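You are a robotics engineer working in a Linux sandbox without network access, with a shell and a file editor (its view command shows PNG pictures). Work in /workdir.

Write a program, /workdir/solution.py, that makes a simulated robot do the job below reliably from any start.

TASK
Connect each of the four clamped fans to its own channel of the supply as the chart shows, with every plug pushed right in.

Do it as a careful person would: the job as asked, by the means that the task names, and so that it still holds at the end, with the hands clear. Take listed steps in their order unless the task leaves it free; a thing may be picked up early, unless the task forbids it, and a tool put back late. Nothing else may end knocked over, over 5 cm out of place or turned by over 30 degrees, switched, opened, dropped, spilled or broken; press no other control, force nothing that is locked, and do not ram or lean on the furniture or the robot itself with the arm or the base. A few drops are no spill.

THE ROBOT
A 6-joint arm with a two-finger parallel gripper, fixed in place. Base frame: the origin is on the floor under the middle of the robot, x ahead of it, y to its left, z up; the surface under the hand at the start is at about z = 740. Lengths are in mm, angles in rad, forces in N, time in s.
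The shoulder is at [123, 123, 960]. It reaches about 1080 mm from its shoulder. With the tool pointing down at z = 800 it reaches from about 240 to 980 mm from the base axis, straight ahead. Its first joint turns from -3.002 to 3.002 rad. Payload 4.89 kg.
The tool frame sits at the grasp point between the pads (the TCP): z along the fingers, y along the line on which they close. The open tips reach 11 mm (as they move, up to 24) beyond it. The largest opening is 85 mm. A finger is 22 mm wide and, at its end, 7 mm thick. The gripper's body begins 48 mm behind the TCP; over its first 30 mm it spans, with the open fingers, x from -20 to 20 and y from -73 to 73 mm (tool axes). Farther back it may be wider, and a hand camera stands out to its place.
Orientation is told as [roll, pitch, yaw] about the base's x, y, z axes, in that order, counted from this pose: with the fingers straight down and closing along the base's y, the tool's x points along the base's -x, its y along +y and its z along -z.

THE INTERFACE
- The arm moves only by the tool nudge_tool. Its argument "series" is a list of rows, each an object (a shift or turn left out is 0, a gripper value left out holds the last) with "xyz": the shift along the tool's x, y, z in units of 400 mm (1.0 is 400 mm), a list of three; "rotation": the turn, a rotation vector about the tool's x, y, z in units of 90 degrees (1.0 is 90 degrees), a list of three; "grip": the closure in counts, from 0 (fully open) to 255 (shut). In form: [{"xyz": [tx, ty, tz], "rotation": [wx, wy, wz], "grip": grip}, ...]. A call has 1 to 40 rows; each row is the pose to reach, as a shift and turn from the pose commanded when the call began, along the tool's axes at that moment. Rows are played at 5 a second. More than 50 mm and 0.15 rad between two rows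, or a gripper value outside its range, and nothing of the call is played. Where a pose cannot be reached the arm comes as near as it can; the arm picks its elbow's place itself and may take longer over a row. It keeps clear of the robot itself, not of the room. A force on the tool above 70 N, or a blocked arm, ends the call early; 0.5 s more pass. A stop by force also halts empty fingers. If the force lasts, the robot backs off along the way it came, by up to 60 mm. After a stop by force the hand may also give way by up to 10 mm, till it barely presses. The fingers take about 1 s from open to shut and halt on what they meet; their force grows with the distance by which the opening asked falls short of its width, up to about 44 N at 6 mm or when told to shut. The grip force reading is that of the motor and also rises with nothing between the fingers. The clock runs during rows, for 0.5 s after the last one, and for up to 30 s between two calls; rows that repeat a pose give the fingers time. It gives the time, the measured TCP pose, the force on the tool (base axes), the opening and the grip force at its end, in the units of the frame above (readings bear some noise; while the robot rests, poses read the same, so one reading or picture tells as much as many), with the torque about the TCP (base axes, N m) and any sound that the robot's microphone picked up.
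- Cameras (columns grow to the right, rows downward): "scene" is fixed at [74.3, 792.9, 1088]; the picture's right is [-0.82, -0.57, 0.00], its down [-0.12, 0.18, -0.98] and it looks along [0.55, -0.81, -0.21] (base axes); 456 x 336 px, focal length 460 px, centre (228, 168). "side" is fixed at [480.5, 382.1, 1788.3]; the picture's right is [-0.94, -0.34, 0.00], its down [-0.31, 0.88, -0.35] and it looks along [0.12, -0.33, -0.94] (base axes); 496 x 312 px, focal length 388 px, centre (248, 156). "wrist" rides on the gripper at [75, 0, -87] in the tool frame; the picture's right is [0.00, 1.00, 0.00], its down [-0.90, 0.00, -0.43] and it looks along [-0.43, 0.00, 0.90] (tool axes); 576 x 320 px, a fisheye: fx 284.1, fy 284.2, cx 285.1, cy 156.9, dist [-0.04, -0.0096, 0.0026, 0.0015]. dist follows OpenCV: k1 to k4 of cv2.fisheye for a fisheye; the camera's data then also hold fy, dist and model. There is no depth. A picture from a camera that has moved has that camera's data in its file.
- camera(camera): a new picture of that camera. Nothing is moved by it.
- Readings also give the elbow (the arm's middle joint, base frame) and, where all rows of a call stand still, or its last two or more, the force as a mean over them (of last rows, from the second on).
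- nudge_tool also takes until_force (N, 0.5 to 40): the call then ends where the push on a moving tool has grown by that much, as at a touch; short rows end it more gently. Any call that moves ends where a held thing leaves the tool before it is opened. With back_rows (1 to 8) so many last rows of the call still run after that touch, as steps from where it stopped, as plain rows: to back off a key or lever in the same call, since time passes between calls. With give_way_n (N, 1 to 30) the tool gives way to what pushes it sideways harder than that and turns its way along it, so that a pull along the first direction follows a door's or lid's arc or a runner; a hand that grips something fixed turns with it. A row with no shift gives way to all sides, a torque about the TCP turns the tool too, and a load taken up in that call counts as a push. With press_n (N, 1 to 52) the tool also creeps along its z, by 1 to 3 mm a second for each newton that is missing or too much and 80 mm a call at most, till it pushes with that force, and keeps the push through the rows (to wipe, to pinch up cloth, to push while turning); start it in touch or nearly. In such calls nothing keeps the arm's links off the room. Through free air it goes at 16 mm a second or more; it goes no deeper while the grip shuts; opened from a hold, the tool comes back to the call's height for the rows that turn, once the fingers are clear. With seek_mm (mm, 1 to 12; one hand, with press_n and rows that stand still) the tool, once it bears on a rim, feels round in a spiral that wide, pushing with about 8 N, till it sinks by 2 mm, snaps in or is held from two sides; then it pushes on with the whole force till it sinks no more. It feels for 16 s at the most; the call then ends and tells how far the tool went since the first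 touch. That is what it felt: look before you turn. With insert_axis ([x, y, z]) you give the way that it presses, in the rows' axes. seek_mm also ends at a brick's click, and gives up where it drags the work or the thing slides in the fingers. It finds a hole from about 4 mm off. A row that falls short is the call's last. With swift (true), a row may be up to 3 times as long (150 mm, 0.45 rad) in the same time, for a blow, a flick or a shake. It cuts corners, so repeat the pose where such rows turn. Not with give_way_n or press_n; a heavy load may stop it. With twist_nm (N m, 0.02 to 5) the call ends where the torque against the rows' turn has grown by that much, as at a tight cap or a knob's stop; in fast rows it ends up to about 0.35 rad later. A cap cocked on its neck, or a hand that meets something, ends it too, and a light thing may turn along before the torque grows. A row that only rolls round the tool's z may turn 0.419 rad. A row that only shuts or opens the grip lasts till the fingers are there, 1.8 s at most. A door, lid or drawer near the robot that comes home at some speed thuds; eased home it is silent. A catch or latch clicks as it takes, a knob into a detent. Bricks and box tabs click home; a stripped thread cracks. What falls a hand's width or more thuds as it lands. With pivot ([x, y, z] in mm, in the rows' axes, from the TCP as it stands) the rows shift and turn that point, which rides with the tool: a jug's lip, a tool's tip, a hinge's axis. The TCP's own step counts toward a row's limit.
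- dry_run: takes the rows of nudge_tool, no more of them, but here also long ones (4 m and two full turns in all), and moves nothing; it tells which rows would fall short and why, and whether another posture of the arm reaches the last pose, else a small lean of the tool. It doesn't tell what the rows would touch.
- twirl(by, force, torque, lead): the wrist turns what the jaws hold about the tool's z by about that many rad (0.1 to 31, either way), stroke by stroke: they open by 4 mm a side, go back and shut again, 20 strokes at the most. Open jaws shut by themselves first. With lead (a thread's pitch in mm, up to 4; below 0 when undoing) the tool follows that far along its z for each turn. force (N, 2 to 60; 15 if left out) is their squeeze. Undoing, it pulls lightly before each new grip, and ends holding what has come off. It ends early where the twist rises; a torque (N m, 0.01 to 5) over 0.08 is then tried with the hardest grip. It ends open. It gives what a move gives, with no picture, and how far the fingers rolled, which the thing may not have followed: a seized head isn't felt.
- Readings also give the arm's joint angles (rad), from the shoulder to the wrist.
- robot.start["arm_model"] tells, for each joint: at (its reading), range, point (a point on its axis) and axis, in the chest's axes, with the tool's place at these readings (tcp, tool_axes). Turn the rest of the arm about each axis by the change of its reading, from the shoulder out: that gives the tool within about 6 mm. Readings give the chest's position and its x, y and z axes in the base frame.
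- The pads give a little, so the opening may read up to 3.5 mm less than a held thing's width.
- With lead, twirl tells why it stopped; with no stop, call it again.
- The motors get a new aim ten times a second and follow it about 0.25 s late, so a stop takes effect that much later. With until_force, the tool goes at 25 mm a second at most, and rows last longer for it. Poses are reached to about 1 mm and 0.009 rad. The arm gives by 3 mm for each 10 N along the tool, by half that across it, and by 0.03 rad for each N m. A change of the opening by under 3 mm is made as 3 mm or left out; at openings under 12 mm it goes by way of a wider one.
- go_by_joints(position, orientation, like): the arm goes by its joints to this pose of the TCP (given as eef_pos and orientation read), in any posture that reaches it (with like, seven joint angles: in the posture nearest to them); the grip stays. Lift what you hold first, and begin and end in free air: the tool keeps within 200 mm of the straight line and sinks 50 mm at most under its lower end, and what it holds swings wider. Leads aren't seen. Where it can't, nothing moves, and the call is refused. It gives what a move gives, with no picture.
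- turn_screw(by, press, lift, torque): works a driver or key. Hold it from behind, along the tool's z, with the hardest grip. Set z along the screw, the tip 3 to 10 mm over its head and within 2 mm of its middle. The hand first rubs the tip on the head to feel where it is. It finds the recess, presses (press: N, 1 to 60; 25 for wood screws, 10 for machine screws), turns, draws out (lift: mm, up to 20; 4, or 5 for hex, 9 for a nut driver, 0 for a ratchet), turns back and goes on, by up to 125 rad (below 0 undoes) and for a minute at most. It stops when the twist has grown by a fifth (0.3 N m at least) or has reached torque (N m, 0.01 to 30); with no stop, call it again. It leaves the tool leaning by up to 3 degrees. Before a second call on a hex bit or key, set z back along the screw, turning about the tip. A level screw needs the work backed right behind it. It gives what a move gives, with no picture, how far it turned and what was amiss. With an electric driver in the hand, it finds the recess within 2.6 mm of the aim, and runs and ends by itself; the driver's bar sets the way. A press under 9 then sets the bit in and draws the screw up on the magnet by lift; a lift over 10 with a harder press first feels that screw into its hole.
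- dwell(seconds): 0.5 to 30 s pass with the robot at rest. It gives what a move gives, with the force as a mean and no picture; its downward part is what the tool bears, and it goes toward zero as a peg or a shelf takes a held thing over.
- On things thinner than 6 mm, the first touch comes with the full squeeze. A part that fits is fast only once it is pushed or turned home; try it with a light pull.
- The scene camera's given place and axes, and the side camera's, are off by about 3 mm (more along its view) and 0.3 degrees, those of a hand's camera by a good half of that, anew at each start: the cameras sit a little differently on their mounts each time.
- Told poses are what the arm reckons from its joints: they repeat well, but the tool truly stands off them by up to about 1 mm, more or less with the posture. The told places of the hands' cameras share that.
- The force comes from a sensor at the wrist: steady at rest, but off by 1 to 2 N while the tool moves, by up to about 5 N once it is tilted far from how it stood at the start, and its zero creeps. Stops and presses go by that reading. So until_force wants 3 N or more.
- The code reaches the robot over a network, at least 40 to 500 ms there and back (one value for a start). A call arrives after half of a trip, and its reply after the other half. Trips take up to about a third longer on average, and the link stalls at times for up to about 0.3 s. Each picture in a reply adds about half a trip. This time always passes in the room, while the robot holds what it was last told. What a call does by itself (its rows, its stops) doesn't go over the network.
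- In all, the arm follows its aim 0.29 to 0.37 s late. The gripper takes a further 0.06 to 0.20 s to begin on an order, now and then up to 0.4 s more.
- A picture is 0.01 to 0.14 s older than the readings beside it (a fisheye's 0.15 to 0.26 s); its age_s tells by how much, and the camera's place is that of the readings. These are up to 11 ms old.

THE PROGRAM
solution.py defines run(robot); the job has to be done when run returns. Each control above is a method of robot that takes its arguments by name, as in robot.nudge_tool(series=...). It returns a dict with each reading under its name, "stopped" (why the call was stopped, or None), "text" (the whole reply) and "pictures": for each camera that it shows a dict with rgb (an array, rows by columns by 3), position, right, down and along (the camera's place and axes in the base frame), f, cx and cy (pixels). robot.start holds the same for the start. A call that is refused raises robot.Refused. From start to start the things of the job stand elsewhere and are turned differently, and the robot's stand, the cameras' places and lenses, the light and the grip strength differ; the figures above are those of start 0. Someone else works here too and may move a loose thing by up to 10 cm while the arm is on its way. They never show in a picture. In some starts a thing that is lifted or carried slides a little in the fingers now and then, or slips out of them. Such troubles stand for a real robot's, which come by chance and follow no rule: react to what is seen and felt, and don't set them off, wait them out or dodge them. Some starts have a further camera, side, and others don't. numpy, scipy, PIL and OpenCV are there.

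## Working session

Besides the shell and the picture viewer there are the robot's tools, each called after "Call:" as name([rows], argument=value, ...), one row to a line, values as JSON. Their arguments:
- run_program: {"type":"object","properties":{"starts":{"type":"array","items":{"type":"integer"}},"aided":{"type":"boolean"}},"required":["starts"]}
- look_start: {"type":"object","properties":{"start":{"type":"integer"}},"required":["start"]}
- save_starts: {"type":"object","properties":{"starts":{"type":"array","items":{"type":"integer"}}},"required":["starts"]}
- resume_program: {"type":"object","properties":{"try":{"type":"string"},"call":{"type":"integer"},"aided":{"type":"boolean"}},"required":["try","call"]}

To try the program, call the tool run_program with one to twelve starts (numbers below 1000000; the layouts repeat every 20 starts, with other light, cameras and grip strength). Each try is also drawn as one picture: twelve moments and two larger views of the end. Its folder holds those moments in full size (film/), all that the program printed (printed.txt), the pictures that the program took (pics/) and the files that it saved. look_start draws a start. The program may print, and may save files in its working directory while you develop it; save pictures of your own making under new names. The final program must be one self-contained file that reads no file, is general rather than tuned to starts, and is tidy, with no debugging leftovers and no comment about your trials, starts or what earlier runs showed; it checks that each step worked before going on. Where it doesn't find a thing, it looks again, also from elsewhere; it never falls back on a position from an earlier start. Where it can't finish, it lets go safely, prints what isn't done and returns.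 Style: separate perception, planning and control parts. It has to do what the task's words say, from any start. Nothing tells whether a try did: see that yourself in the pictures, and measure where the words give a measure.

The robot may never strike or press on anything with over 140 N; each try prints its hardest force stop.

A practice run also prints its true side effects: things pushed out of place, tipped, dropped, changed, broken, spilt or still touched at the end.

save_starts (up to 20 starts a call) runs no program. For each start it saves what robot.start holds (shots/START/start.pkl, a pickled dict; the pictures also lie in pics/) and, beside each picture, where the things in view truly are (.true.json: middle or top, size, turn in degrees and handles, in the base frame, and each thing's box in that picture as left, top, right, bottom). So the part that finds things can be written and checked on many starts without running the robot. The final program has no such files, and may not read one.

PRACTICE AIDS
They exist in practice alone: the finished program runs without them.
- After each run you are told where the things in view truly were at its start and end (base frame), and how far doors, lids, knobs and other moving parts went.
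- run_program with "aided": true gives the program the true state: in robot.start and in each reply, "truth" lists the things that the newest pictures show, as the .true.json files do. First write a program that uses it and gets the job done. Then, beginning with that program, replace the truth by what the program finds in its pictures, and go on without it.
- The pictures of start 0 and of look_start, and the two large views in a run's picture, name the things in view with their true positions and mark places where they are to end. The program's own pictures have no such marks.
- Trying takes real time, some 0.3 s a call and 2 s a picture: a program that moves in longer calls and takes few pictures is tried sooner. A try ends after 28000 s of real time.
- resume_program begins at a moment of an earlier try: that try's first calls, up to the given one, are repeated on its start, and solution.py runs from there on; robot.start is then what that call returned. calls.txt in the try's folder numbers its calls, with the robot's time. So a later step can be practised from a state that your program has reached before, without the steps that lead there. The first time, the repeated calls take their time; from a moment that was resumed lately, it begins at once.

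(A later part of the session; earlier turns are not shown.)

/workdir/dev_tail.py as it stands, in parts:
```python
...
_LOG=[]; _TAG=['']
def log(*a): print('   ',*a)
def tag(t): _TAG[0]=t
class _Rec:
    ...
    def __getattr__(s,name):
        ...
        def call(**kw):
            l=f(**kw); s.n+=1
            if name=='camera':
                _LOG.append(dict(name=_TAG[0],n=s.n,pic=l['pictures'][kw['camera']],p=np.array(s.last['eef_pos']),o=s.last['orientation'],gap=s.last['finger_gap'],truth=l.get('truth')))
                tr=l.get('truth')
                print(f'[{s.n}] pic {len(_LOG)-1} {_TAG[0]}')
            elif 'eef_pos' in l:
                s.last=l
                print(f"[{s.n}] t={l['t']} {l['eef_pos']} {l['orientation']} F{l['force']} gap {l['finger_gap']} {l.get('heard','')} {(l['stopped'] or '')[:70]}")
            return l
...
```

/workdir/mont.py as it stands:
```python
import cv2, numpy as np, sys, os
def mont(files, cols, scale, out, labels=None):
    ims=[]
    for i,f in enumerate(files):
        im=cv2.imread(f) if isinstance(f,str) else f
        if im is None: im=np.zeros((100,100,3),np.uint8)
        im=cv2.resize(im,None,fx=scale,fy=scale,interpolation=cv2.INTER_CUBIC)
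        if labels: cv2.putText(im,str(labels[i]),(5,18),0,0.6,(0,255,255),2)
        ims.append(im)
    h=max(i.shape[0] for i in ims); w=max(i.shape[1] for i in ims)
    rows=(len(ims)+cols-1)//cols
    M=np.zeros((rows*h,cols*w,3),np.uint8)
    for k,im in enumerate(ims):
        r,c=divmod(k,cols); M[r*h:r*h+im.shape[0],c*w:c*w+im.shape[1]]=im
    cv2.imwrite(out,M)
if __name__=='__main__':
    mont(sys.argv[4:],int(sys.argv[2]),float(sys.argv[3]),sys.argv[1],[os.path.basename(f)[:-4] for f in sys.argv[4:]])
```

Call:
run_program(starts=[0,1,2,3,4,5,6,7,8,9], aided=true)

```text
start 0: the program ran to its end; ended at 26 s after 20 calls; force stops 0; side effects: none; picture: runs/006_start0/film.png
truly, at the start (base frame, mm): charging lead middle [562.0, 312.0, 742.0]; wide plug middle [686.0, 295.0, 745.0], turned -78.0 degrees; small plug middle [669.0, 377.0, 744.0], turned -78.0 degrees; charging lead middle [571.0, 137.0, 742.0]; wide plug middle [683.0, 82.0, 745.0], turned -96.0 degrees; small plug middle [692.0, 166.0, 744.0], turned -96.0 degrees; charging lead middle [551.0, -41.0, 742.0]; wide plug middle [650.0, 36.0, 745.0], turned -72.0 degrees; small plug middle [676.0, -44.0, 744.0], turned -72.0 degrees; charging lead middle [471.0, -151.0, 742.0]; wide plug middle [584.0, -97.0, 745.0], turned -84.0 degrees; small plug middle [592.0, -180.0, 744.0], turned -84.0 degrees
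truly, at the end (base frame, mm): charging lead middle [562.0, 312.0, 742.0]; wide plug middle [686.0, 295.0, 745.0], turned -78.0 degrees; small plug middle [669.0, 377.0, 744.0], turned -78.0 degrees; charging lead middle [571.0, 137.0, 742.0]; wide plug middle [683.0, 82.0, 745.0], turned -96.0 degrees; small plug middle [692.0, 166.0, 744.0], turned -96.0 degrees; charging lead middle [551.0, -41.0, 742.0]; wide plug middle [650.0, 36.0, 745.0], turned -72.0 degrees; small plug middle [676.0, -44.0, 744.0], turned -72.0 degrees; charging lead middle [471.0, -151.0, 742.0]; wide plug middle [584.0, -97.0, 745.0], turned -84.0 degrees; small plug middle [592.0, -180.0, 744.0], turned -84.0 degrees; channel chart middle [1021.0, 50.0, 873.0], turned -90.0 degrees
[1] t=1.7 [719.9, 0.7, 1100.0] [-0.002, -0.347, 0.002] F[0.3, 0.2, 0.6] gap 85.2  
[2] pic 0 over
    supply Frame(x=739.4032126007685, y=48.55366535808075, yaw=0.0) 0.9141272306442261
[3] t=5.3 [699.4, 48.7, 999.9] [-0.007, -0.9, 0.005] F[0.9, -1.1, 1.0] gap 85.2  
[4] pic 1 chart
[5] t=7.3 [689.1, 48.3, 889.2] [-0.005, -0.6, 0.003] F[0.8, -0.2, 1.0] gap 85.2  
[6] pic 2 sockets
[7] t=9.7 [688.8, 260.7, 869.3] [-0.005, -0.602, 0.004] F[1.6, -1.4, 1.8] gap 85.2  
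[8] pic 3 fans
[9] t=13.1 [689.2, -163.4, 870.1] [-0.003, -0.6, 0.003] F[0.3, -0.6, 1.7] gap 85.2  
[10] pic 4 fans
[11] t=15.9 [484.6, -111.3, 1082.8] [0.002, -0.005, 0.0] F[-0.4, 1.1, -0.4] gap 85.2  
[12] pic 5 survey
[13] t=18.8 [483.8, 209.3, 1082.9] [0.002, -0.003, 0.0] F[0.0, 0.4, 0.6] gap 85.2  
[14] pic 6 survey
[15] t=21.8 [707.6, 79.0, 859.8] [-0.003, 0.004, -0.103] F[0.0, 0.5, 0.7] gap 29.4  
[16] pic 7 hover
[17] t=23.6 [716.4, 163.5, 858.4] [-0.003, 0.002, -0.102] F[0.3, 0.1, 0.3] gap 29.4  
[18] pic 8 hover
[19] t=25.7 [673.4, 43.5, 859.6] [0.0, 0.002, 0.312] F[0.6, 0.8, 0.7] gap 29.4  
[20] pic 9 hover
real 20 cpu 2

start 1: the program ran to its end; ended at 26 s after 20 calls; force stops 0; side effects: none; picture: runs/006_start1/film.png
truly, at the start (base frame, mm): charging lead middle [526.0, 260.0, 742.0]; wide plug middle [624.0, 183.0, 745.0], turned -109.0 degrees; small plug middle [650.0, 262.0, 744.0], turned -109.0 degrees; charging lead middle [474.0, 94.0, 742.0]; wide plug middle [561.0, 5.0, 745.0], turned -116.0 degrees; small plug middle [598.0, 80.0, 744.0], turned -116.0 degrees; charging lead middle [503.0, -151.0, 742.0]; wide plug middle [601.0, -73.0, 745.0], turned -71.0 degrees; small plug middle [628.0, -153.0, 744.0], turned -71.0 degrees; charging lead middle [446.0, -290.0, 742.0]; wide plug middle [551.0, -222.0, 745.0], turned -77.0 degrees; small plug middle [569.0, -304.0, 744.0], turned -77.0 degrees
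truly, at the end (base frame, mm): charging lead middle [526.0, 260.0, 742.0]; wide plug middle [624.0, 183.0, 745.0], turned -109.0 degrees; small plug middle [650.0, 262.0, 744.0], turned -109.0 degrees; charging lead middle [474.0, 94.0, 742.0]; wide plug middle [561.0, 5.0, 745.0], turned -116.0 degrees; small plug middle [598.0, 80.0, 744.0], turned -116.0 degrees; charging lead middle [503.0, -151.0, 742.0]; wide plug middle [601.0, -73.0, 745.0], turned -71.0 degrees; small plug middle [628.0, -153.0, 744.0], turned -71.0 degrees; charging lead middle [446.0, -290.0, 742.0]; wide plug middle [551.0, -222.0, 745.0], turned -77.0 degrees; small plug middle [569.0, -304.0, 744.0], turned -77.0 degrees; channel chart middle [971.0, -50.0, 873.0], turned -90.0 degrees
[1] t=2.0 [719.8, 0.0, 1099.6] [0.003, -0.349, -0.004] F[-1.0, -0.2, 1.0] gap 85.2  
[2] pic 0 over
    supply Frame(x=689.8831171656016, y=-50.293165703623714, yaw=0.0) 0.7882533073425293
[3] t=5.7 [649.8, -49.9, 999.5] [-0.004, -0.902, 0.002] F[-1.3, -0.8, 3.8] gap 85.2  
[4] pic 1 chart
[5] t=7.6 [639.8, -50.6, 890.2] [0.002, -0.6, -0.002] F[-1.1, -1.0, 2.3] gap 85.2  
[6] pic 2 sockets
[7] t=9.8 [639.6, 162.3, 870.4] [0.0, -0.6, -0.002] F[-1.4, -1.0, 2.3] gap 85.2  
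[8] pic 3 fans
[9] t=13.1 [639.5, -262.3, 869.8] [0.004, -0.6, -0.002] F[-0.9, 0.0, 2.3] gap 85.2  
[10] pic 4 fans
[11] t=15.8 [434.8, -210.2, 1083.0] [-0.002, 0.002, 0.002] F[0.2, 0.2, -0.3] gap 85.2  
[12] pic 5 survey
[13] t=18.7 [434.7, 109.9, 1083.0] [-0.002, 0.004, 0.002] F[-0.2, -0.3, 0.6] gap 85.2  
[14] pic 6 survey
[15] t=21.4 [582.9, -6.2, 860.2] [0.002, 0.0, -0.456] F[-0.2, -0.5, -0.3] gap 30.0  
[16] pic 7 hover
[17] t=23.1 [620.5, 69.2, 858.8] [0.0, -0.002, -0.454] F[0.0, -0.4, -0.1] gap 30.0  
[18] pic 8 hover
[19] t=25.8 [624.9, -64.7, 859.7] [0.003, 0.0, 0.334] F[-0.2, 0.0, 0.4] gap 30.0  
[20] pic 9 hover
real 22 cpu 2

start 2: the program ran to its end; ended at 25 s after 20 calls; force stops 0; side effects: none; picture: runs/006_start2/film.png
truly, at the start (base frame, mm): charging lead middle [522.0, 176.0, 742.0]; wide plug middle [645.0, 178.0, 745.0], turned -73.0 degrees; small plug middle [619.0, 258.0, 744.0], turned -73.0 degrees; charging lead middle [440.0, 150.0, 743.0]; wide plug middle [565.0, 127.0, 745.0], turned -82.0 degrees; small plug middle [547.0, 209.0, 745.0], turned -81.0 degrees; charging lead middle [490.0, 6.0, 742.0]; wide plug middle [597.0, 70.0, 745.0], turned -79.0 degrees; small plug middle [613.0, -13.0, 744.0], turned -79.0 degrees; charging lead middle [507.0, -177.0, 742.0]; wide plug middle [621.0, -128.0, 745.0], turned -87.0 degrees; small plug middle [626.0, -211.0, 744.0], turned -87.0 degrees
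truly, at the end (base frame, mm): charging lead middle [522.0, 176.0, 742.0]; wide plug middle [645.0, 178.0, 745.0], turned -73.0 degrees; small plug middle [619.0, 258.0, 744.0], turned -73.0 degrees; charging lead middle [440.0, 150.0, 743.0]; wide plug middle [565.0, 127.0, 745.0], turned -82.0 degrees; small plug middle [547.0, 209.0, 745.0], turned -81.0 degrees; charging lead middle [490.0, 6.0, 742.0]; wide plug middle [597.0, 70.0, 745.0], turned -79.0 degrees; small plug middle [613.0, -13.0, 744.0], turned -79.0 degrees; charging lead middle [507.0, -177.0, 742.0]; wide plug middle [621.0, -128.0, 745.0], turned -87.0 degrees; small plug middle [626.0, -211.0, 744.0], turned -87.0 degrees; channel chart middle [971.0, 100.0, 873.0], turned -90.0 degrees
[1] t=2.0 [720.6, -0.5, 1099.9] [0.0, -0.347, 0.0] F[-0.2, 0.2, -0.4] gap 85.1  
[2] pic 0 over
    supply Frame(x=691.6424311196889, y=99.10604256739285, yaw=0.0) 0.8251199126243591
[3] t=5.5 [651.2, 99.0, 999.9] [0.006, -0.897, -0.005] F[0.3, -0.1, 0.2] gap 85.1  
[4] pic 1 chart
[5] t=7.3 [641.2, 99.3, 890.5] [0.0, -0.599, 0.0] F[0.5, 0.2, 0.1] gap 85.1  
[6] pic 2 sockets
[7] t=9.5 [641.1, 311.6, 870.0] [-0.002, -0.597, 0.0] F[0.4, -0.3, -0.4] gap 85.1  
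[8] pic 3 fans
[9] t=12.8 [641.1, -113.3, 869.6] [0.0, -0.599, -0.002] F[0.5, 0.3, -0.2] gap 85.1  
[10] pic 4 fans
[11] t=15.4 [435.8, -60.5, 1083.4] [0.004, -0.003, -0.002] F[0.0, 0.5, 0.2] gap 85.1  
[12] pic 5 survey
[13] t=18.1 [436.5, 259.5, 1082.8] [0.002, -0.002, -0.002] F[0.1, 0.3, 0.3] gap 85.1  
[14] pic 6 survey
[15] t=20.7 [589.6, 129.8, 860.0] [0.0, -0.002, 0.136] F[-0.1, 0.3, 0.4] gap 29.0  
[16] pic 7 hover
[17] t=22.2 [571.2, 213.1, 859.8] [0.0, -0.002, 0.157] F[0.4, -0.5, -0.1] gap 29.0  
[18] pic 8 hover
[19] t=24.2 [621.1, 74.5, 860.5] [-0.002, 0.002, 0.194] F[0.6, 0.2, -0.4] gap 29.0  
[20] pic 9 hover
real 19 cpu 2

start 3: the program ran to its end; ended at 34 s after 20 calls; force stops 0; side effects: none; picture: runs/006_start3/film.png
truly, at the start (base frame, mm): charging lead middle [594.0, 244.0, 744.0]; wide plug middle [717.0, 227.0, 746.0], turned -78.0 degrees; small plug middle [701.0, 310.0, 744.0], turned -78.0 degrees; charging lead middle [611.0, 180.0, 742.0]; wide plug middle [703.0, 95.0, 745.0], turned -112.0 degrees; small plug middle [735.0, 172.0, 744.0], turned -110.0 degrees; charging lead middle [622.0, -69.0, 742.0]; wide plug middle [718.0, 11.0, 745.0], turned -70.0 degrees; small plug middle [746.0, -69.0, 744.0], turned -70.0 degrees; charging lead middle [620.0, -242.0, 742.0]; wide plug middle [701.0, -146.0, 745.0], turned -60.0 degrees; small plug middle [743.0, -219.0, 744.0], turned -60.0 degrees
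truly, at the end (base frame, mm): charging lead middle [594.0, 244.0, 744.0]; wide plug middle [717.0, 227.0, 746.0], turned -78.0 degrees; small plug middle [701.0, 310.0, 744.0], turned -78.0 degrees; charging lead middle [611.0, 180.0, 742.0]; wide plug middle [703.0, 95.0, 745.0], turned -112.0 degrees; small plug middle [735.0, 172.0, 744.0], turned -110.0 degrees; charging lead middle [622.0, -69.0, 742.0]; wide plug middle [718.0, 11.0, 745.0], turned -70.0 degrees; small plug middle [746.0, -69.0, 744.0], turned -70.0 degrees; charging lead middle [620.0, -242.0, 742.0]; wide plug middle [701.0, -146.0, 745.0], turned -60.0 degrees; small plug middle [743.0, -219.0, 744.0], turned -60.0 degrees; channel chart middle [1123.0, 57.0, 873.0], turned -90.0 degrees
[1] t=3.3 [720.0, 0.0, 1100.4] [0.004, -0.351, 0.002] F[-1.3, 0.4, 0.7] gap 85.3  
[2] pic 0 over
    supply Frame(x=837.3465583106164, y=45.530761676721866, yaw=0.0) 0.9130091071128845
[3] t=7.6 [797.5, 46.0, 1000.6] [0.003, -0.902, -0.002] F[-2.9, -0.4, 1.5] gap 85.3  
[4] pic 1 chart
[5] t=10.1 [787.4, 45.5, 890.2] [0.0, -0.602, 0.0] F[-1.4, -0.4, 1.3] gap 85.3  
[6] pic 2 sockets
[7] t=13.0 [787.4, 258.1, 870.1] [0.0, -0.602, 0.0] F[-1.8, -0.6, 0.8] gap 85.3  
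[8] pic 3 fans
[9] t=17.0 [787.9, -166.3, 870.7] [0.002, -0.602, 0.0] F[-1.5, 0.1, 0.7] gap 85.3  
[10] pic 4 fans
[11] t=20.3 [582.4, -114.4, 1082.7] [0.003, 0.0, 0.0] F[0.1, 0.2, 0.2] gap 85.3  
[12] pic 5 survey
[13] t=23.8 [582.4, 205.6, 1082.6] [0.002, 0.002, 0.0] F[-0.1, -0.7, 0.0] gap 85.3  
[14] pic 6 survey
[15] t=27.1 [726.3, 85.5, 860.1] [0.005, 0.0, -0.384] F[-0.1, 0.1, 1.2] gap 29.1  
[16] pic 7 hover
[17] t=29.8 [758.5, 164.2, 859.3] [0.0, 0.002, -0.349] F[-0.1, -0.2, -0.1] gap 29.1  
[18] pic 8 hover
[19] t=32.9 [742.0, 20.0, 860.1] [0.002, -0.004, 0.349] F[-0.1, 0.2, 0.6] gap 29.1  
[20] pic 9 hover
real 24 cpu 2

start 4: the program ran to its end; ended at 27 s after 20 calls; force stops 0; side effects: none; picture: runs/006_start4/film.png
truly, at the start (base frame, mm): charging lead middle [456.0, 167.0, 742.0]; wide plug middle [555.0, 91.0, 745.0], turned -107.0 degrees; small plug middle [580.0, 171.0, 744.0], turned -107.0 degrees; charging lead middle [564.0, 9.0, 743.0]; wide plug middle [658.0, -73.0, 745.0], turned -107.0 degrees; small plug middle [689.0, 5.0, 744.0], turned -110.0 degrees; charging lead middle [543.0, -75.0, 742.0]; wide plug middle [661.0, -33.0, 745.0], turned -90.0 degrees; small plug middle [660.0, -117.0, 744.0], turned -90.0 degrees; charging lead middle [562.0, -227.0, 742.0]; wide plug middle [687.0, -231.0, 745.0], turned -112.0 degrees; small plug middle [656.0, -309.0, 744.0], turned -112.0 degrees
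truly, at the end (base frame, mm): charging lead middle [456.0, 167.0, 742.0]; wide plug middle [555.0, 91.0, 745.0], turned -107.0 degrees; small plug middle [580.0, 171.0, 744.0], turned -107.0 degrees; charging lead middle [564.0, 9.0, 743.0]; wide plug middle [658.0, -73.0, 745.0], turned -107.0 degrees; small plug middle [689.0, 5.0, 744.0], turned -110.0 degrees; charging lead middle [543.0, -75.0, 742.0]; wide plug middle [661.0, -33.0, 745.0], turned -90.0 degrees; small plug middle [660.0, -117.0, 744.0], turned -90.0 degrees; charging lead middle [562.0, -227.0, 742.0]; wide plug middle [687.0, -231.0, 745.0], turned -112.0 degrees; small plug middle [656.0, -309.0, 744.0], turned -112.0 degrees; channel chart middle [1021.0, 0.0, 873.0], turned -90.0 degrees
[1] t=3.2 [719.6, -0.2, 1100.1] [-0.002, -0.349, -0.001] F[0.8, -0.2, 0.8] gap 85.3  
[2] pic 0 over
    supply Frame(x=740.1996689363496, y=-1.7431574755077435, yaw=0.0) 0.9149712324142456
[3] t=6.9 [700.2, -1.9, 1000.2] [-0.002, -0.903, -0.002] F[0.7, -0.1, 1.3] gap 85.3  
[4] pic 1 chart
[5] t=8.8 [690.3, -1.7, 889.6] [0.002, -0.604, -0.002] F[1.2, 0.3, 1.0] gap 85.3  
[6] pic 2 sockets
[7] t=11.2 [690.3, 210.9, 870.4] [0.0, -0.604, 0.0] F[0.2, 0.4, 0.0] gap 85.3  
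[8] pic 3 fans
[9] t=14.5 [689.9, -213.8, 870.1] [0.002, -0.604, -0.002] F[0.3, 1.2, -0.1] gap 85.3  
[10] pic 4 fans
[11] t=17.3 [485.4, -161.3, 1082.6] [0.002, -0.002, 0.0] F[1.4, 0.7, 0.1] gap 85.3  
[12] pic 5 survey
[13] t=20.2 [485.5, 158.6, 1082.9] [0.0, 0.0, 0.0] F[0.7, 0.6, 0.5] gap 85.3  
[14] pic 6 survey
[15] t=23.2 [682.2, -80.6, 859.5] [-0.002, 0.0, -0.298] F[-0.8, 0.7, -0.3] gap 29.2  
[16] pic 7 hover
[17] t=24.9 [712.4, -3.3, 859.3] [-0.002, 0.0, -0.346] F[-0.4, 0.5, 0.1] gap 29.2  
[18] pic 8 hover
[19] t=26.8 [685.9, -32.9, 860.1] [0.002, -0.002, -0.003] F[0.1, 1.3, 0.6] gap 29.2  
[20] pic 9 hover
real 22 cpu 2

start 5: the program ran to its end; ended at 33 s after 20 calls; force stops 0; side effects: none; picture: runs/006_start5/film.png
truly, at the start (base frame, mm): charging lead middle [655.0, 208.0, 742.0]; wide plug middle [780.0, 210.0, 745.0], turned -69.0 degrees; small plug middle [750.0, 289.0, 744.0], turned -69.0 degrees; charging lead middle [623.0, 102.0, 742.0]; wide plug middle [744.0, 71.0, 745.0], turned -85.0 degrees; small plug middle [736.0, 154.0, 744.0], turned -85.0 degrees; charging lead middle [637.0, -65.0, 742.0]; wide plug middle [756.0, -27.0, 745.0], turned -92.0 degrees; small plug middle [753.0, -111.0, 744.0], turned -92.0 degrees; charging lead middle [567.0, -67.0, 743.0]; wide plug middle [691.0, -83.0, 745.0], turned -117.0 degrees; small plug middle [652.0, -158.0, 744.0], turned -117.0 degrees
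truly, at the end (base frame, mm): charging lead middle [655.0, 208.0, 742.0]; wide plug middle [780.0, 210.0, 745.0], turned -69.0 degrees; small plug middle [750.0, 289.0, 744.0], turned -69.0 degrees; charging lead middle [623.0, 102.0, 742.0]; wide plug middle [744.0, 71.0, 745.0], turned -85.0 degrees; small plug middle [736.0, 154.0, 744.0], turned -85.0 degrees; charging lead middle [637.0, -65.0, 742.0]; wide plug middle [756.0, -27.0, 745.0], turned -92.0 degrees; small plug middle [753.0, -111.0, 744.0], turned -92.0 degrees; charging lead middle [567.0, -67.0, 743.0]; wide plug middle [691.0, -83.0, 745.0], turned -117.0 degrees; small plug middle [652.0, -158.0, 744.0], turned -117.0 degrees; channel chart middle [1121.0, 0.0, 873.0], turned -90.0 degrees
[1] t=2.8 [719.7, -0.5, 1100.2] [-0.002, -0.349, 0.004] F[0.6, 0.1, -0.4] gap 85.1  
[2] pic 0 over
    supply Frame(x=840.287808773831, y=-0.6886070299874802, yaw=0.0) 0.8976989388465881
[3] t=7.0 [799.7, -0.3, 1000.2] [0.0, -0.901, 0.002] F[1.2, 0.8, 2.2] gap 85.1  
[4] pic 1 chart
[5] t=9.3 [789.8, -0.6, 889.7] [0.0, -0.6, 0.002] F[1.3, 0.2, 1.3] gap 85.1  
[6] pic 2 sockets
[7] t=12.0 [789.5, 211.6, 869.9] [-0.002, -0.6, 0.002] F[1.4, 0.3, 0.7] gap 85.1  
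[8] pic 3 fans
[9] t=15.7 [789.5, -212.5, 869.7] [0.0, -0.6, 0.002] F[1.1, 0.6, 0.7] gap 85.1  
[10] pic 4 fans
[11] t=18.8 [584.5, -160.3, 1082.9] [0.002, -0.001, -0.003] F[0.3, -0.8, -1.0] gap 85.1  
[12] pic 5 survey
[13] t=22.1 [584.6, 159.9, 1083.0] [0.002, 0.0, -0.003] F[0.1, -0.2, 0.0] gap 85.1  
[14] pic 6 survey
[15] t=25.2 [768.1, 73.1, 859.4] [0.002, -0.002, 0.087] F[0.4, 0.3, -0.8] gap 30.1  
[16] pic 7 hover
[17] t=28.2 [760.6, 156.5, 859.4] [0.0, -0.002, 0.087] F[-0.6, -0.2, -0.4] gap 30.1  
[18] pic 8 hover
[19] t=31.9 [781.0, -27.1, 860.0] [-0.002, 0.001, -0.035] F[0.7, -0.2, -0.2] gap 30.1  
[20] pic 9 hover
real 23 cpu 2

start 6: the program ran to its end; ended at 28 s after 20 calls; force stops 0; side effects: none; picture: runs/006_start6/film.png
truly, at the start (base frame, mm): charging lead middle [447.0, 109.0, 743.0]; wide plug middle [572.0, 111.0, 746.0], turned -69.0 degrees; small plug middle [541.0, 190.0, 744.0], turned -69.0 degrees; charging lead middle [520.0, 65.0, 742.0]; wide plug middle [604.0, -27.0, 745.0], turned -118.0 degrees; small plug middle [643.0, 47.0, 744.0], turned -118.0 degrees; charging lead middle [513.0, -119.0, 742.0]; wide plug middle [629.0, -74.0, 745.0], turned -88.0 degrees; small plug middle [631.0, -158.0, 744.0], turned -88.0 degrees; charging lead middle [511.0, -305.0, 742.0]; wide plug middle [584.0, -205.0, 745.0], turned -56.0 degrees; small plug middle [631.0, -274.0, 744.0], turned -56.0 degrees
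truly, at the end (base frame, mm): charging lead middle [447.0, 109.0, 743.0]; wide plug middle [572.0, 111.0, 746.0], turned -69.0 degrees; small plug middle [541.0, 190.0, 744.0], turned -69.0 degrees; charging lead middle [520.0, 65.0, 742.0]; wide plug middle [604.0, -27.0, 745.0], turned -118.0 degrees; small plug middle [643.0, 47.0, 744.0], turned -118.0 degrees; charging lead middle [513.0, -119.0, 742.0]; wide plug middle [629.0, -74.0, 745.0], turned -88.0 degrees; small plug middle [631.0, -158.0, 744.0], turned -88.0 degrees; charging lead middle [511.0, -305.0, 742.0]; wide plug middle [584.0, -205.0, 745.0], turned -56.0 degrees; small plug middle [631.0, -274.0, 744.0], turned -56.0 degrees; channel chart middle [971.0, -50.0, 873.0], turned -90.0 degrees
[1] t=3.0 [719.6, -0.5, 1100.0] [0.0, -0.351, 0.002] F[-1.1, 0.4, 1.3] gap 85.2  
[2] pic 0 over
    supply Frame(x=690.8112891146009, y=-49.46657692505809, yaw=0.0) 0.7896561026573181
[3] t=6.8 [650.9, -49.6, 1000.1] [0.0, -0.901, 0.0] F[-2.3, 1.6, 2.6] gap 85.2  
[4] pic 1 chart
[5] t=8.8 [640.7, -49.3, 889.8] [-0.002, -0.604, 0.001] F[-1.3, 1.2, 2.4] gap 85.2  
[6] pic 2 sockets
[7] t=11.2 [640.7, 162.3, 870.4] [-0.003, -0.604, 0.001] F[-1.3, 0.7, 1.8] gap 85.2  
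[8] pic 3 fans
[9] t=14.6 [640.8, -262.0, 870.4] [-0.002, -0.604, 0.001] F[-1.4, 1.2, 1.3] gap 85.2  
[10] pic 4 fans
[11] t=17.4 [436.0, -209.9, 1083.9] [0.002, -0.003, 0.004] F[-0.3, 0.0, 0.0] gap 85.2  
[12] pic 5 survey
[13] t=20.3 [435.3, 110.6, 1083.4] [0.0, 0.0, 0.004] F[-0.4, 0.1, -0.1] gap 85.2  
[14] pic 6 survey
[15] t=23.3 [625.8, -39.4, 859.9] [-0.002, -0.003, -0.485] F[-0.1, 0.0, 0.3] gap 29.6  
[16] pic 7 hover
[17] t=25.1 [665.3, 35.5, 858.9] [0.0, 0.002, -0.485] F[0.2, 0.1, 0.0] gap 29.6  
[18] pic 8 hover
[19] t=27.5 [654.0, -73.5, 860.2] [-0.003, -0.004, 0.031] F[-0.1, 0.5, 0.0] gap 29.6  
[20] pic 9 hover
real 23 cpu 2

start 7: the program ran to its end; ended at 25 s after 20 calls; force stops 0; side effects: none; picture: runs/006_start7/film.png
truly, at the start (base frame, mm): charging lead middle [596.0, 280.0, 742.0]; wide plug middle [663.0, 174.0, 745.0], turned -128.0 degrees; small plug middle [715.0, 241.0, 744.0], turned -128.0 degrees; charging lead middle [671.0, 136.0, 744.0]; wide plug middle [781.0, 82.0, 745.0], turned -95.0 degrees; small plug middle [789.0, 166.0, 744.0], turned -95.0 degrees; charging lead middle [660.0, 15.0, 742.0]; wide plug middle [782.0, -12.0, 745.0], turned -122.0 degrees; small plug middle [737.0, -83.0, 744.0], turned -122.0 degrees; charging lead middle [614.0, -189.0, 742.0]; wide plug middle [731.0, -145.0, 745.0], turned -89.0 degrees; small plug middle [732.0, -229.0, 744.0], turned -89.0 degrees
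truly, at the end (base frame, mm): charging lead middle [596.0, 280.0, 742.0]; wide plug middle [663.0, 174.0, 745.0], turned -128.0 degrees; small plug middle [715.0, 241.0, 744.0], turned -128.0 degrees; charging lead middle [671.0, 136.0, 744.0]; wide plug middle [781.0, 82.0, 745.0], turned -95.0 degrees; small plug middle [789.0, 166.0, 744.0], turned -95.0 degrees; charging lead middle [660.0, 15.0, 742.0]; wide plug middle [782.0, -12.0, 745.0], turned -122.0 degrees; small plug middle [737.0, -83.0, 744.0], turned -122.0 degrees; charging lead middle [614.0, -189.0, 742.0]; wide plug middle [731.0, -145.0, 745.0], turned -89.0 degrees; small plug middle [732.0, -229.0, 744.0], turned -89.0 degrees; channel chart middle [1121.0, 0.0, 873.0], turned -90.0 degrees
[1] t=2.3 [720.2, -0.1, 1099.8] [0.0, -0.351, 0.003] F[0.3, -0.7, -1.4] gap 85.2  
[2] pic 0 over
    supply Frame(x=834.948246194612, y=-2.4717939726481575, yaw=0.0) 0.8649245500564575
[3] t=5.8 [795.0, -1.9, 999.8] [0.002, -0.897, 0.002] F[1.4, -1.1, -2.4] gap 85.2  
[4] pic 1 chart
[5] t=7.6 [784.7, -1.6, 889.7] [-0.002, -0.601, 0.005] F[1.2, -0.5, -1.7] gap 85.2  
[6] pic 2 sockets
[7] t=9.8 [785.1, 210.3, 869.9] [-0.003, -0.601, 0.005] F[1.1, -0.9, -2.4] gap 85.2  
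[8] pic 3 fans
[9] t=12.9 [785.2, -214.3, 870.2] [-0.002, -0.601, 0.005] F[0.8, -0.7, -2.0] gap 85.2  
[10] pic 4 fans
[11] t=15.5 [579.9, -162.1, 1082.9] [-0.002, -0.003, 0.0] F[0.1, -0.1, 0.4] gap 85.2  
[12] pic 5 survey
[13] t=18.4 [580.3, 158.2, 1083.1] [0.0, -0.001, 0.0] F[0.2, -0.9, 0.5] gap 85.2  
[14] pic 6 survey
[15] t=21.1 [806.7, 79.7, 860.2] [0.004, -0.002, -0.089] F[-0.1, 0.0, 0.6] gap 30.0  
[16] pic 7 hover
[17] t=22.6 [813.4, 164.5, 859.3] [0.0, -0.002, -0.087] F[0.1, -0.4, 0.5] gap 30.0  
[18] pic 8 hover
[19] t=24.8 [803.2, -25.3, 860.2] [-0.003, 0.0, -0.555] F[0.2, 0.1, 0.6] gap 30.0  
[20] pic 9 hover
real 22 cpu 2

start 8: the program ran to its end; ended at 25 s after 20 calls; force stops 0; side effects: none; picture: runs/006_start8/film.png
truly, at the start (base frame, mm): charging lead middle [535.0, 227.0, 742.0]; wide plug middle [619.0, 135.0, 745.0], turned -118.0 degrees; small plug middle [658.0, 210.0, 744.0], turned -118.0 degrees; charging lead middle [579.0, 7.0, 742.0]; wide plug middle [705.0, 2.0, 745.0], turned -78.0 degrees; small plug middle [678.0, 81.0, 744.0], turned -70.0 degrees; charging lead middle [545.0, -57.0, 744.0]; wide plug middle [670.0, -65.0, 745.0], turned -114.0 degrees; small plug middle [637.0, -141.0, 744.0], turned -115.0 degrees; charging lead middle [580.0, -273.0, 742.0]; wide plug middle [705.0, -279.0, 745.0], turned -113.0 degrees; small plug middle [672.0, -356.0, 744.0], turned -113.0 degrees
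truly, at the end (base frame, mm): charging lead middle [535.0, 227.0, 742.0]; wide plug middle [619.0, 135.0, 745.0], turned -118.0 degrees; small plug middle [658.0, 210.0, 744.0], turned -118.0 degrees; charging lead middle [579.0, 7.0, 742.0]; wide plug middle [705.0, 2.0, 745.0], turned -78.0 degrees; small plug middle [678.0, 81.0, 744.0], turned -70.0 degrees; charging lead middle [545.0, -57.0, 744.0]; wide plug middle [670.0, -65.0, 745.0], turned -114.0 degrees; small plug middle [637.0, -141.0, 744.0], turned -115.0 degrees; charging lead middle [580.0, -273.0, 742.0]; wide plug middle [705.0, -279.0, 745.0], turned -113.0 degrees; small plug middle [672.0, -356.0, 744.0], turned -113.0 degrees; channel chart middle [1071.0, -50.0, 873.0], turned -90.0 degrees
[1] t=2.1 [720.2, -0.1, 1100.0] [-0.002, -0.349, -0.002] F[-1.1, 0.8, -0.8] gap 85.1  
[2] pic 0 over
    supply Frame(x=790.6801003485182, y=-53.04501639482572, yaw=0.0) 0.9252109527587891
[3] t=5.7 [750.3, -52.6, 1000.7] [-0.003, -0.902, 0.004] F[-3.3, 2.0, -2.2] gap 85.1  
[4] pic 1 chart
[5] t=7.4 [740.5, -52.7, 890.1] [0.003, -0.6, -0.002] F[-1.6, 1.2, -0.8] gap 85.1  
[6] pic 2 sockets
[7] t=9.6 [740.4, 159.2, 870.1] [0.003, -0.6, -0.002] F[-1.9, 1.4, -1.2] gap 85.1  
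[8] pic 3 fans
[9] t=12.9 [740.1, -265.5, 870.3] [0.003, -0.6, -0.002] F[-2.0, 1.2, -1.7] gap 85.1  
[10] pic 4 fans
[11] t=15.4 [535.7, -213.0, 1083.3] [0.001, -0.002, -0.002] F[0.0, -0.2, -0.6] gap 85.1  
[12] pic 5 survey
[13] t=18.1 [535.5, 106.9, 1082.6] [0.001, -0.002, -0.002] F[0.0, 0.0, -0.4] gap 85.1  
[14] pic 6 survey
[15] t=20.7 [729.3, 7.2, 859.7] [-0.002, 0.002, 0.208] F[-0.1, 0.6, -0.2] gap 30.1  
[16] pic 7 hover
[17] t=22.3 [701.8, 89.3, 859.4] [-0.002, 0.0, 0.346] F[0.5, -0.3, -0.6] gap 30.1  
[18] pic 8 hover
[19] t=24.6 [692.9, -75.2, 860.1] [0.002, 0.004, -0.423] F[0.1, 0.4, 0.0] gap 30.1  
[20] pic 9 hover
real 21 cpu 2

start 9: the program ran to its end; ended at 29 s after 20 calls; force stops 0; side effects: none; picture: runs/006_start9/film.png
truly, at the start (base frame, mm): charging lead middle [704.0, 166.0, 742.0]; wide plug middle [824.0, 132.0, 745.0], turned -86.0 degrees; small plug middle [819.0, 216.0, 744.0], turned -86.0 degrees; charging lead middle [700.0, 57.0, 742.0]; wide plug middle [783.0, -37.0, 745.0], turned -119.0 degrees; small plug middle [823.0, 37.0, 744.0], turned -119.0 degrees; charging lead middle [659.0, -244.0, 742.0]; wide plug middle [755.0, -162.0, 745.0], turned -55.0 degrees; small plug middle [781.0, -240.0, 744.0], turned -75.0 degrees; charging lead middle [715.0, -340.0, 742.0]; wide plug middle [837.0, -306.0, 745.0], turned -93.0 degrees; small plug middle [828.0, -389.0, 744.0], turned -96.0 degrees
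truly, at the end (base frame, mm): charging lead middle [704.0, 166.0, 742.0]; wide plug middle [824.0, 132.0, 745.0], turned -86.0 degrees; small plug middle [819.0, 216.0, 744.0], turned -86.0 degrees; charging lead middle [700.0, 57.0, 742.0]; wide plug middle [783.0, -37.0, 745.0], turned -119.0 degrees; small plug middle [823.0, 37.0, 744.0], turned -119.0 degrees; charging lead middle [659.0, -244.0, 742.0]; wide plug middle [755.0, -162.0, 745.0], turned -55.0 degrees; small plug middle [781.0, -240.0, 744.0], turned -75.0 degrees; charging lead middle [715.0, -340.0, 742.0]; wide plug middle [837.0, -306.0, 745.0], turned -93.0 degrees; small plug middle [828.0, -389.0, 744.0], turned -96.0 degrees; channel chart middle [1173.0, -106.0, 873.0], turned -90.0 degrees
[1] t=2.8 [719.8, -0.4, 1099.9] [-0.003, -0.345, 0.0] F[0.1, -0.1, 0.3] gap 85.1  
[2] pic 0 over
    supply Frame(x=891.7527437076902, y=-102.93368297348826, yaw=0.0) 0.9143093228340149
[3] t=6.4 [850.7, -102.8, 1000.3] [-0.003, -0.899, 0.003] F[1.6, -0.6, 1.4] gap 85.1  
[4] pic 1 chart
[5] t=8.4 [841.0, -103.0, 889.8] [-0.003, -0.599, 0.005] F[1.0, -0.6, 0.7] gap 85.1  
[6] pic 2 sockets
[7] t=11.0 [841.4, 108.9, 870.0] [-0.003, -0.599, 0.005] F[0.7, -0.6, 0.5] gap 85.1  
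[8] pic 3 fans
[9] t=14.6 [841.4, -315.3, 870.0] [-0.003, -0.599, 0.005] F[1.1, -0.3, 0.8] gap 85.1  
[10] pic 4 fans
[11] t=17.4 [635.7, -262.7, 1083.3] [0.004, -0.002, 0.0] F[0.3, -0.2, -0.4] gap 85.1  
[12] pic 5 survey
[13] t=20.4 [636.6, 57.5, 1083.6] [0.0, 0.0, 0.0] F[0.1, -0.5, -0.3] gap 85.1  
[14] pic 6 survey
[15] t=23.2 [804.1, -49.4, 859.3] [0.002, 0.0, -0.504] F[-0.2, 0.1, 0.5] gap 30.1  
[16] pic 7 hover
[17] t=25.0 [844.8, 24.5, 858.3] [0.002, -0.002, -0.504] F[0.3, 0.1, -0.2] gap 30.1  
[18] pic 8 hover
[19] t=28.2 [774.8, -147.8, 860.4] [0.002, 0.0, 0.611] F[0.0, 0.7, 0.0] gap 30.1  
[20] pic 9 hover
real 23 cpu 2
```

```bash
cd /workdir; python3 - <<'E'
s=open('dev_tail.py').read()
s=s.replace("def log(*a): print('   ',*a)","_F=open('trace.txt','w')\ndef _p(*a): print(*a,file=_F,flush=True)\ndef log(*a): _p('   ',*a)").replace("print(f'[{s.n}] pic","_p(f'[{s.n}] pic").replace('print(f"[{s.n}] t=','_p(f"[{s.n}] t=')
open('dev_tail.py','w').write(s)
E
python3 - <<'E'
import pickle
from mont import *
ims=[]
for s in (4,7,9):
    L=pickle.load(open(f'runs/006_start{s}/log.pkl','rb'))
    ims+=[L[i]['pic']['rgb'][...,::-1].copy() for i in (1,2,3,5,6,8)]
mont(ims,3,1.1,'v/a.png')
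E
```

```text
(no output)
```

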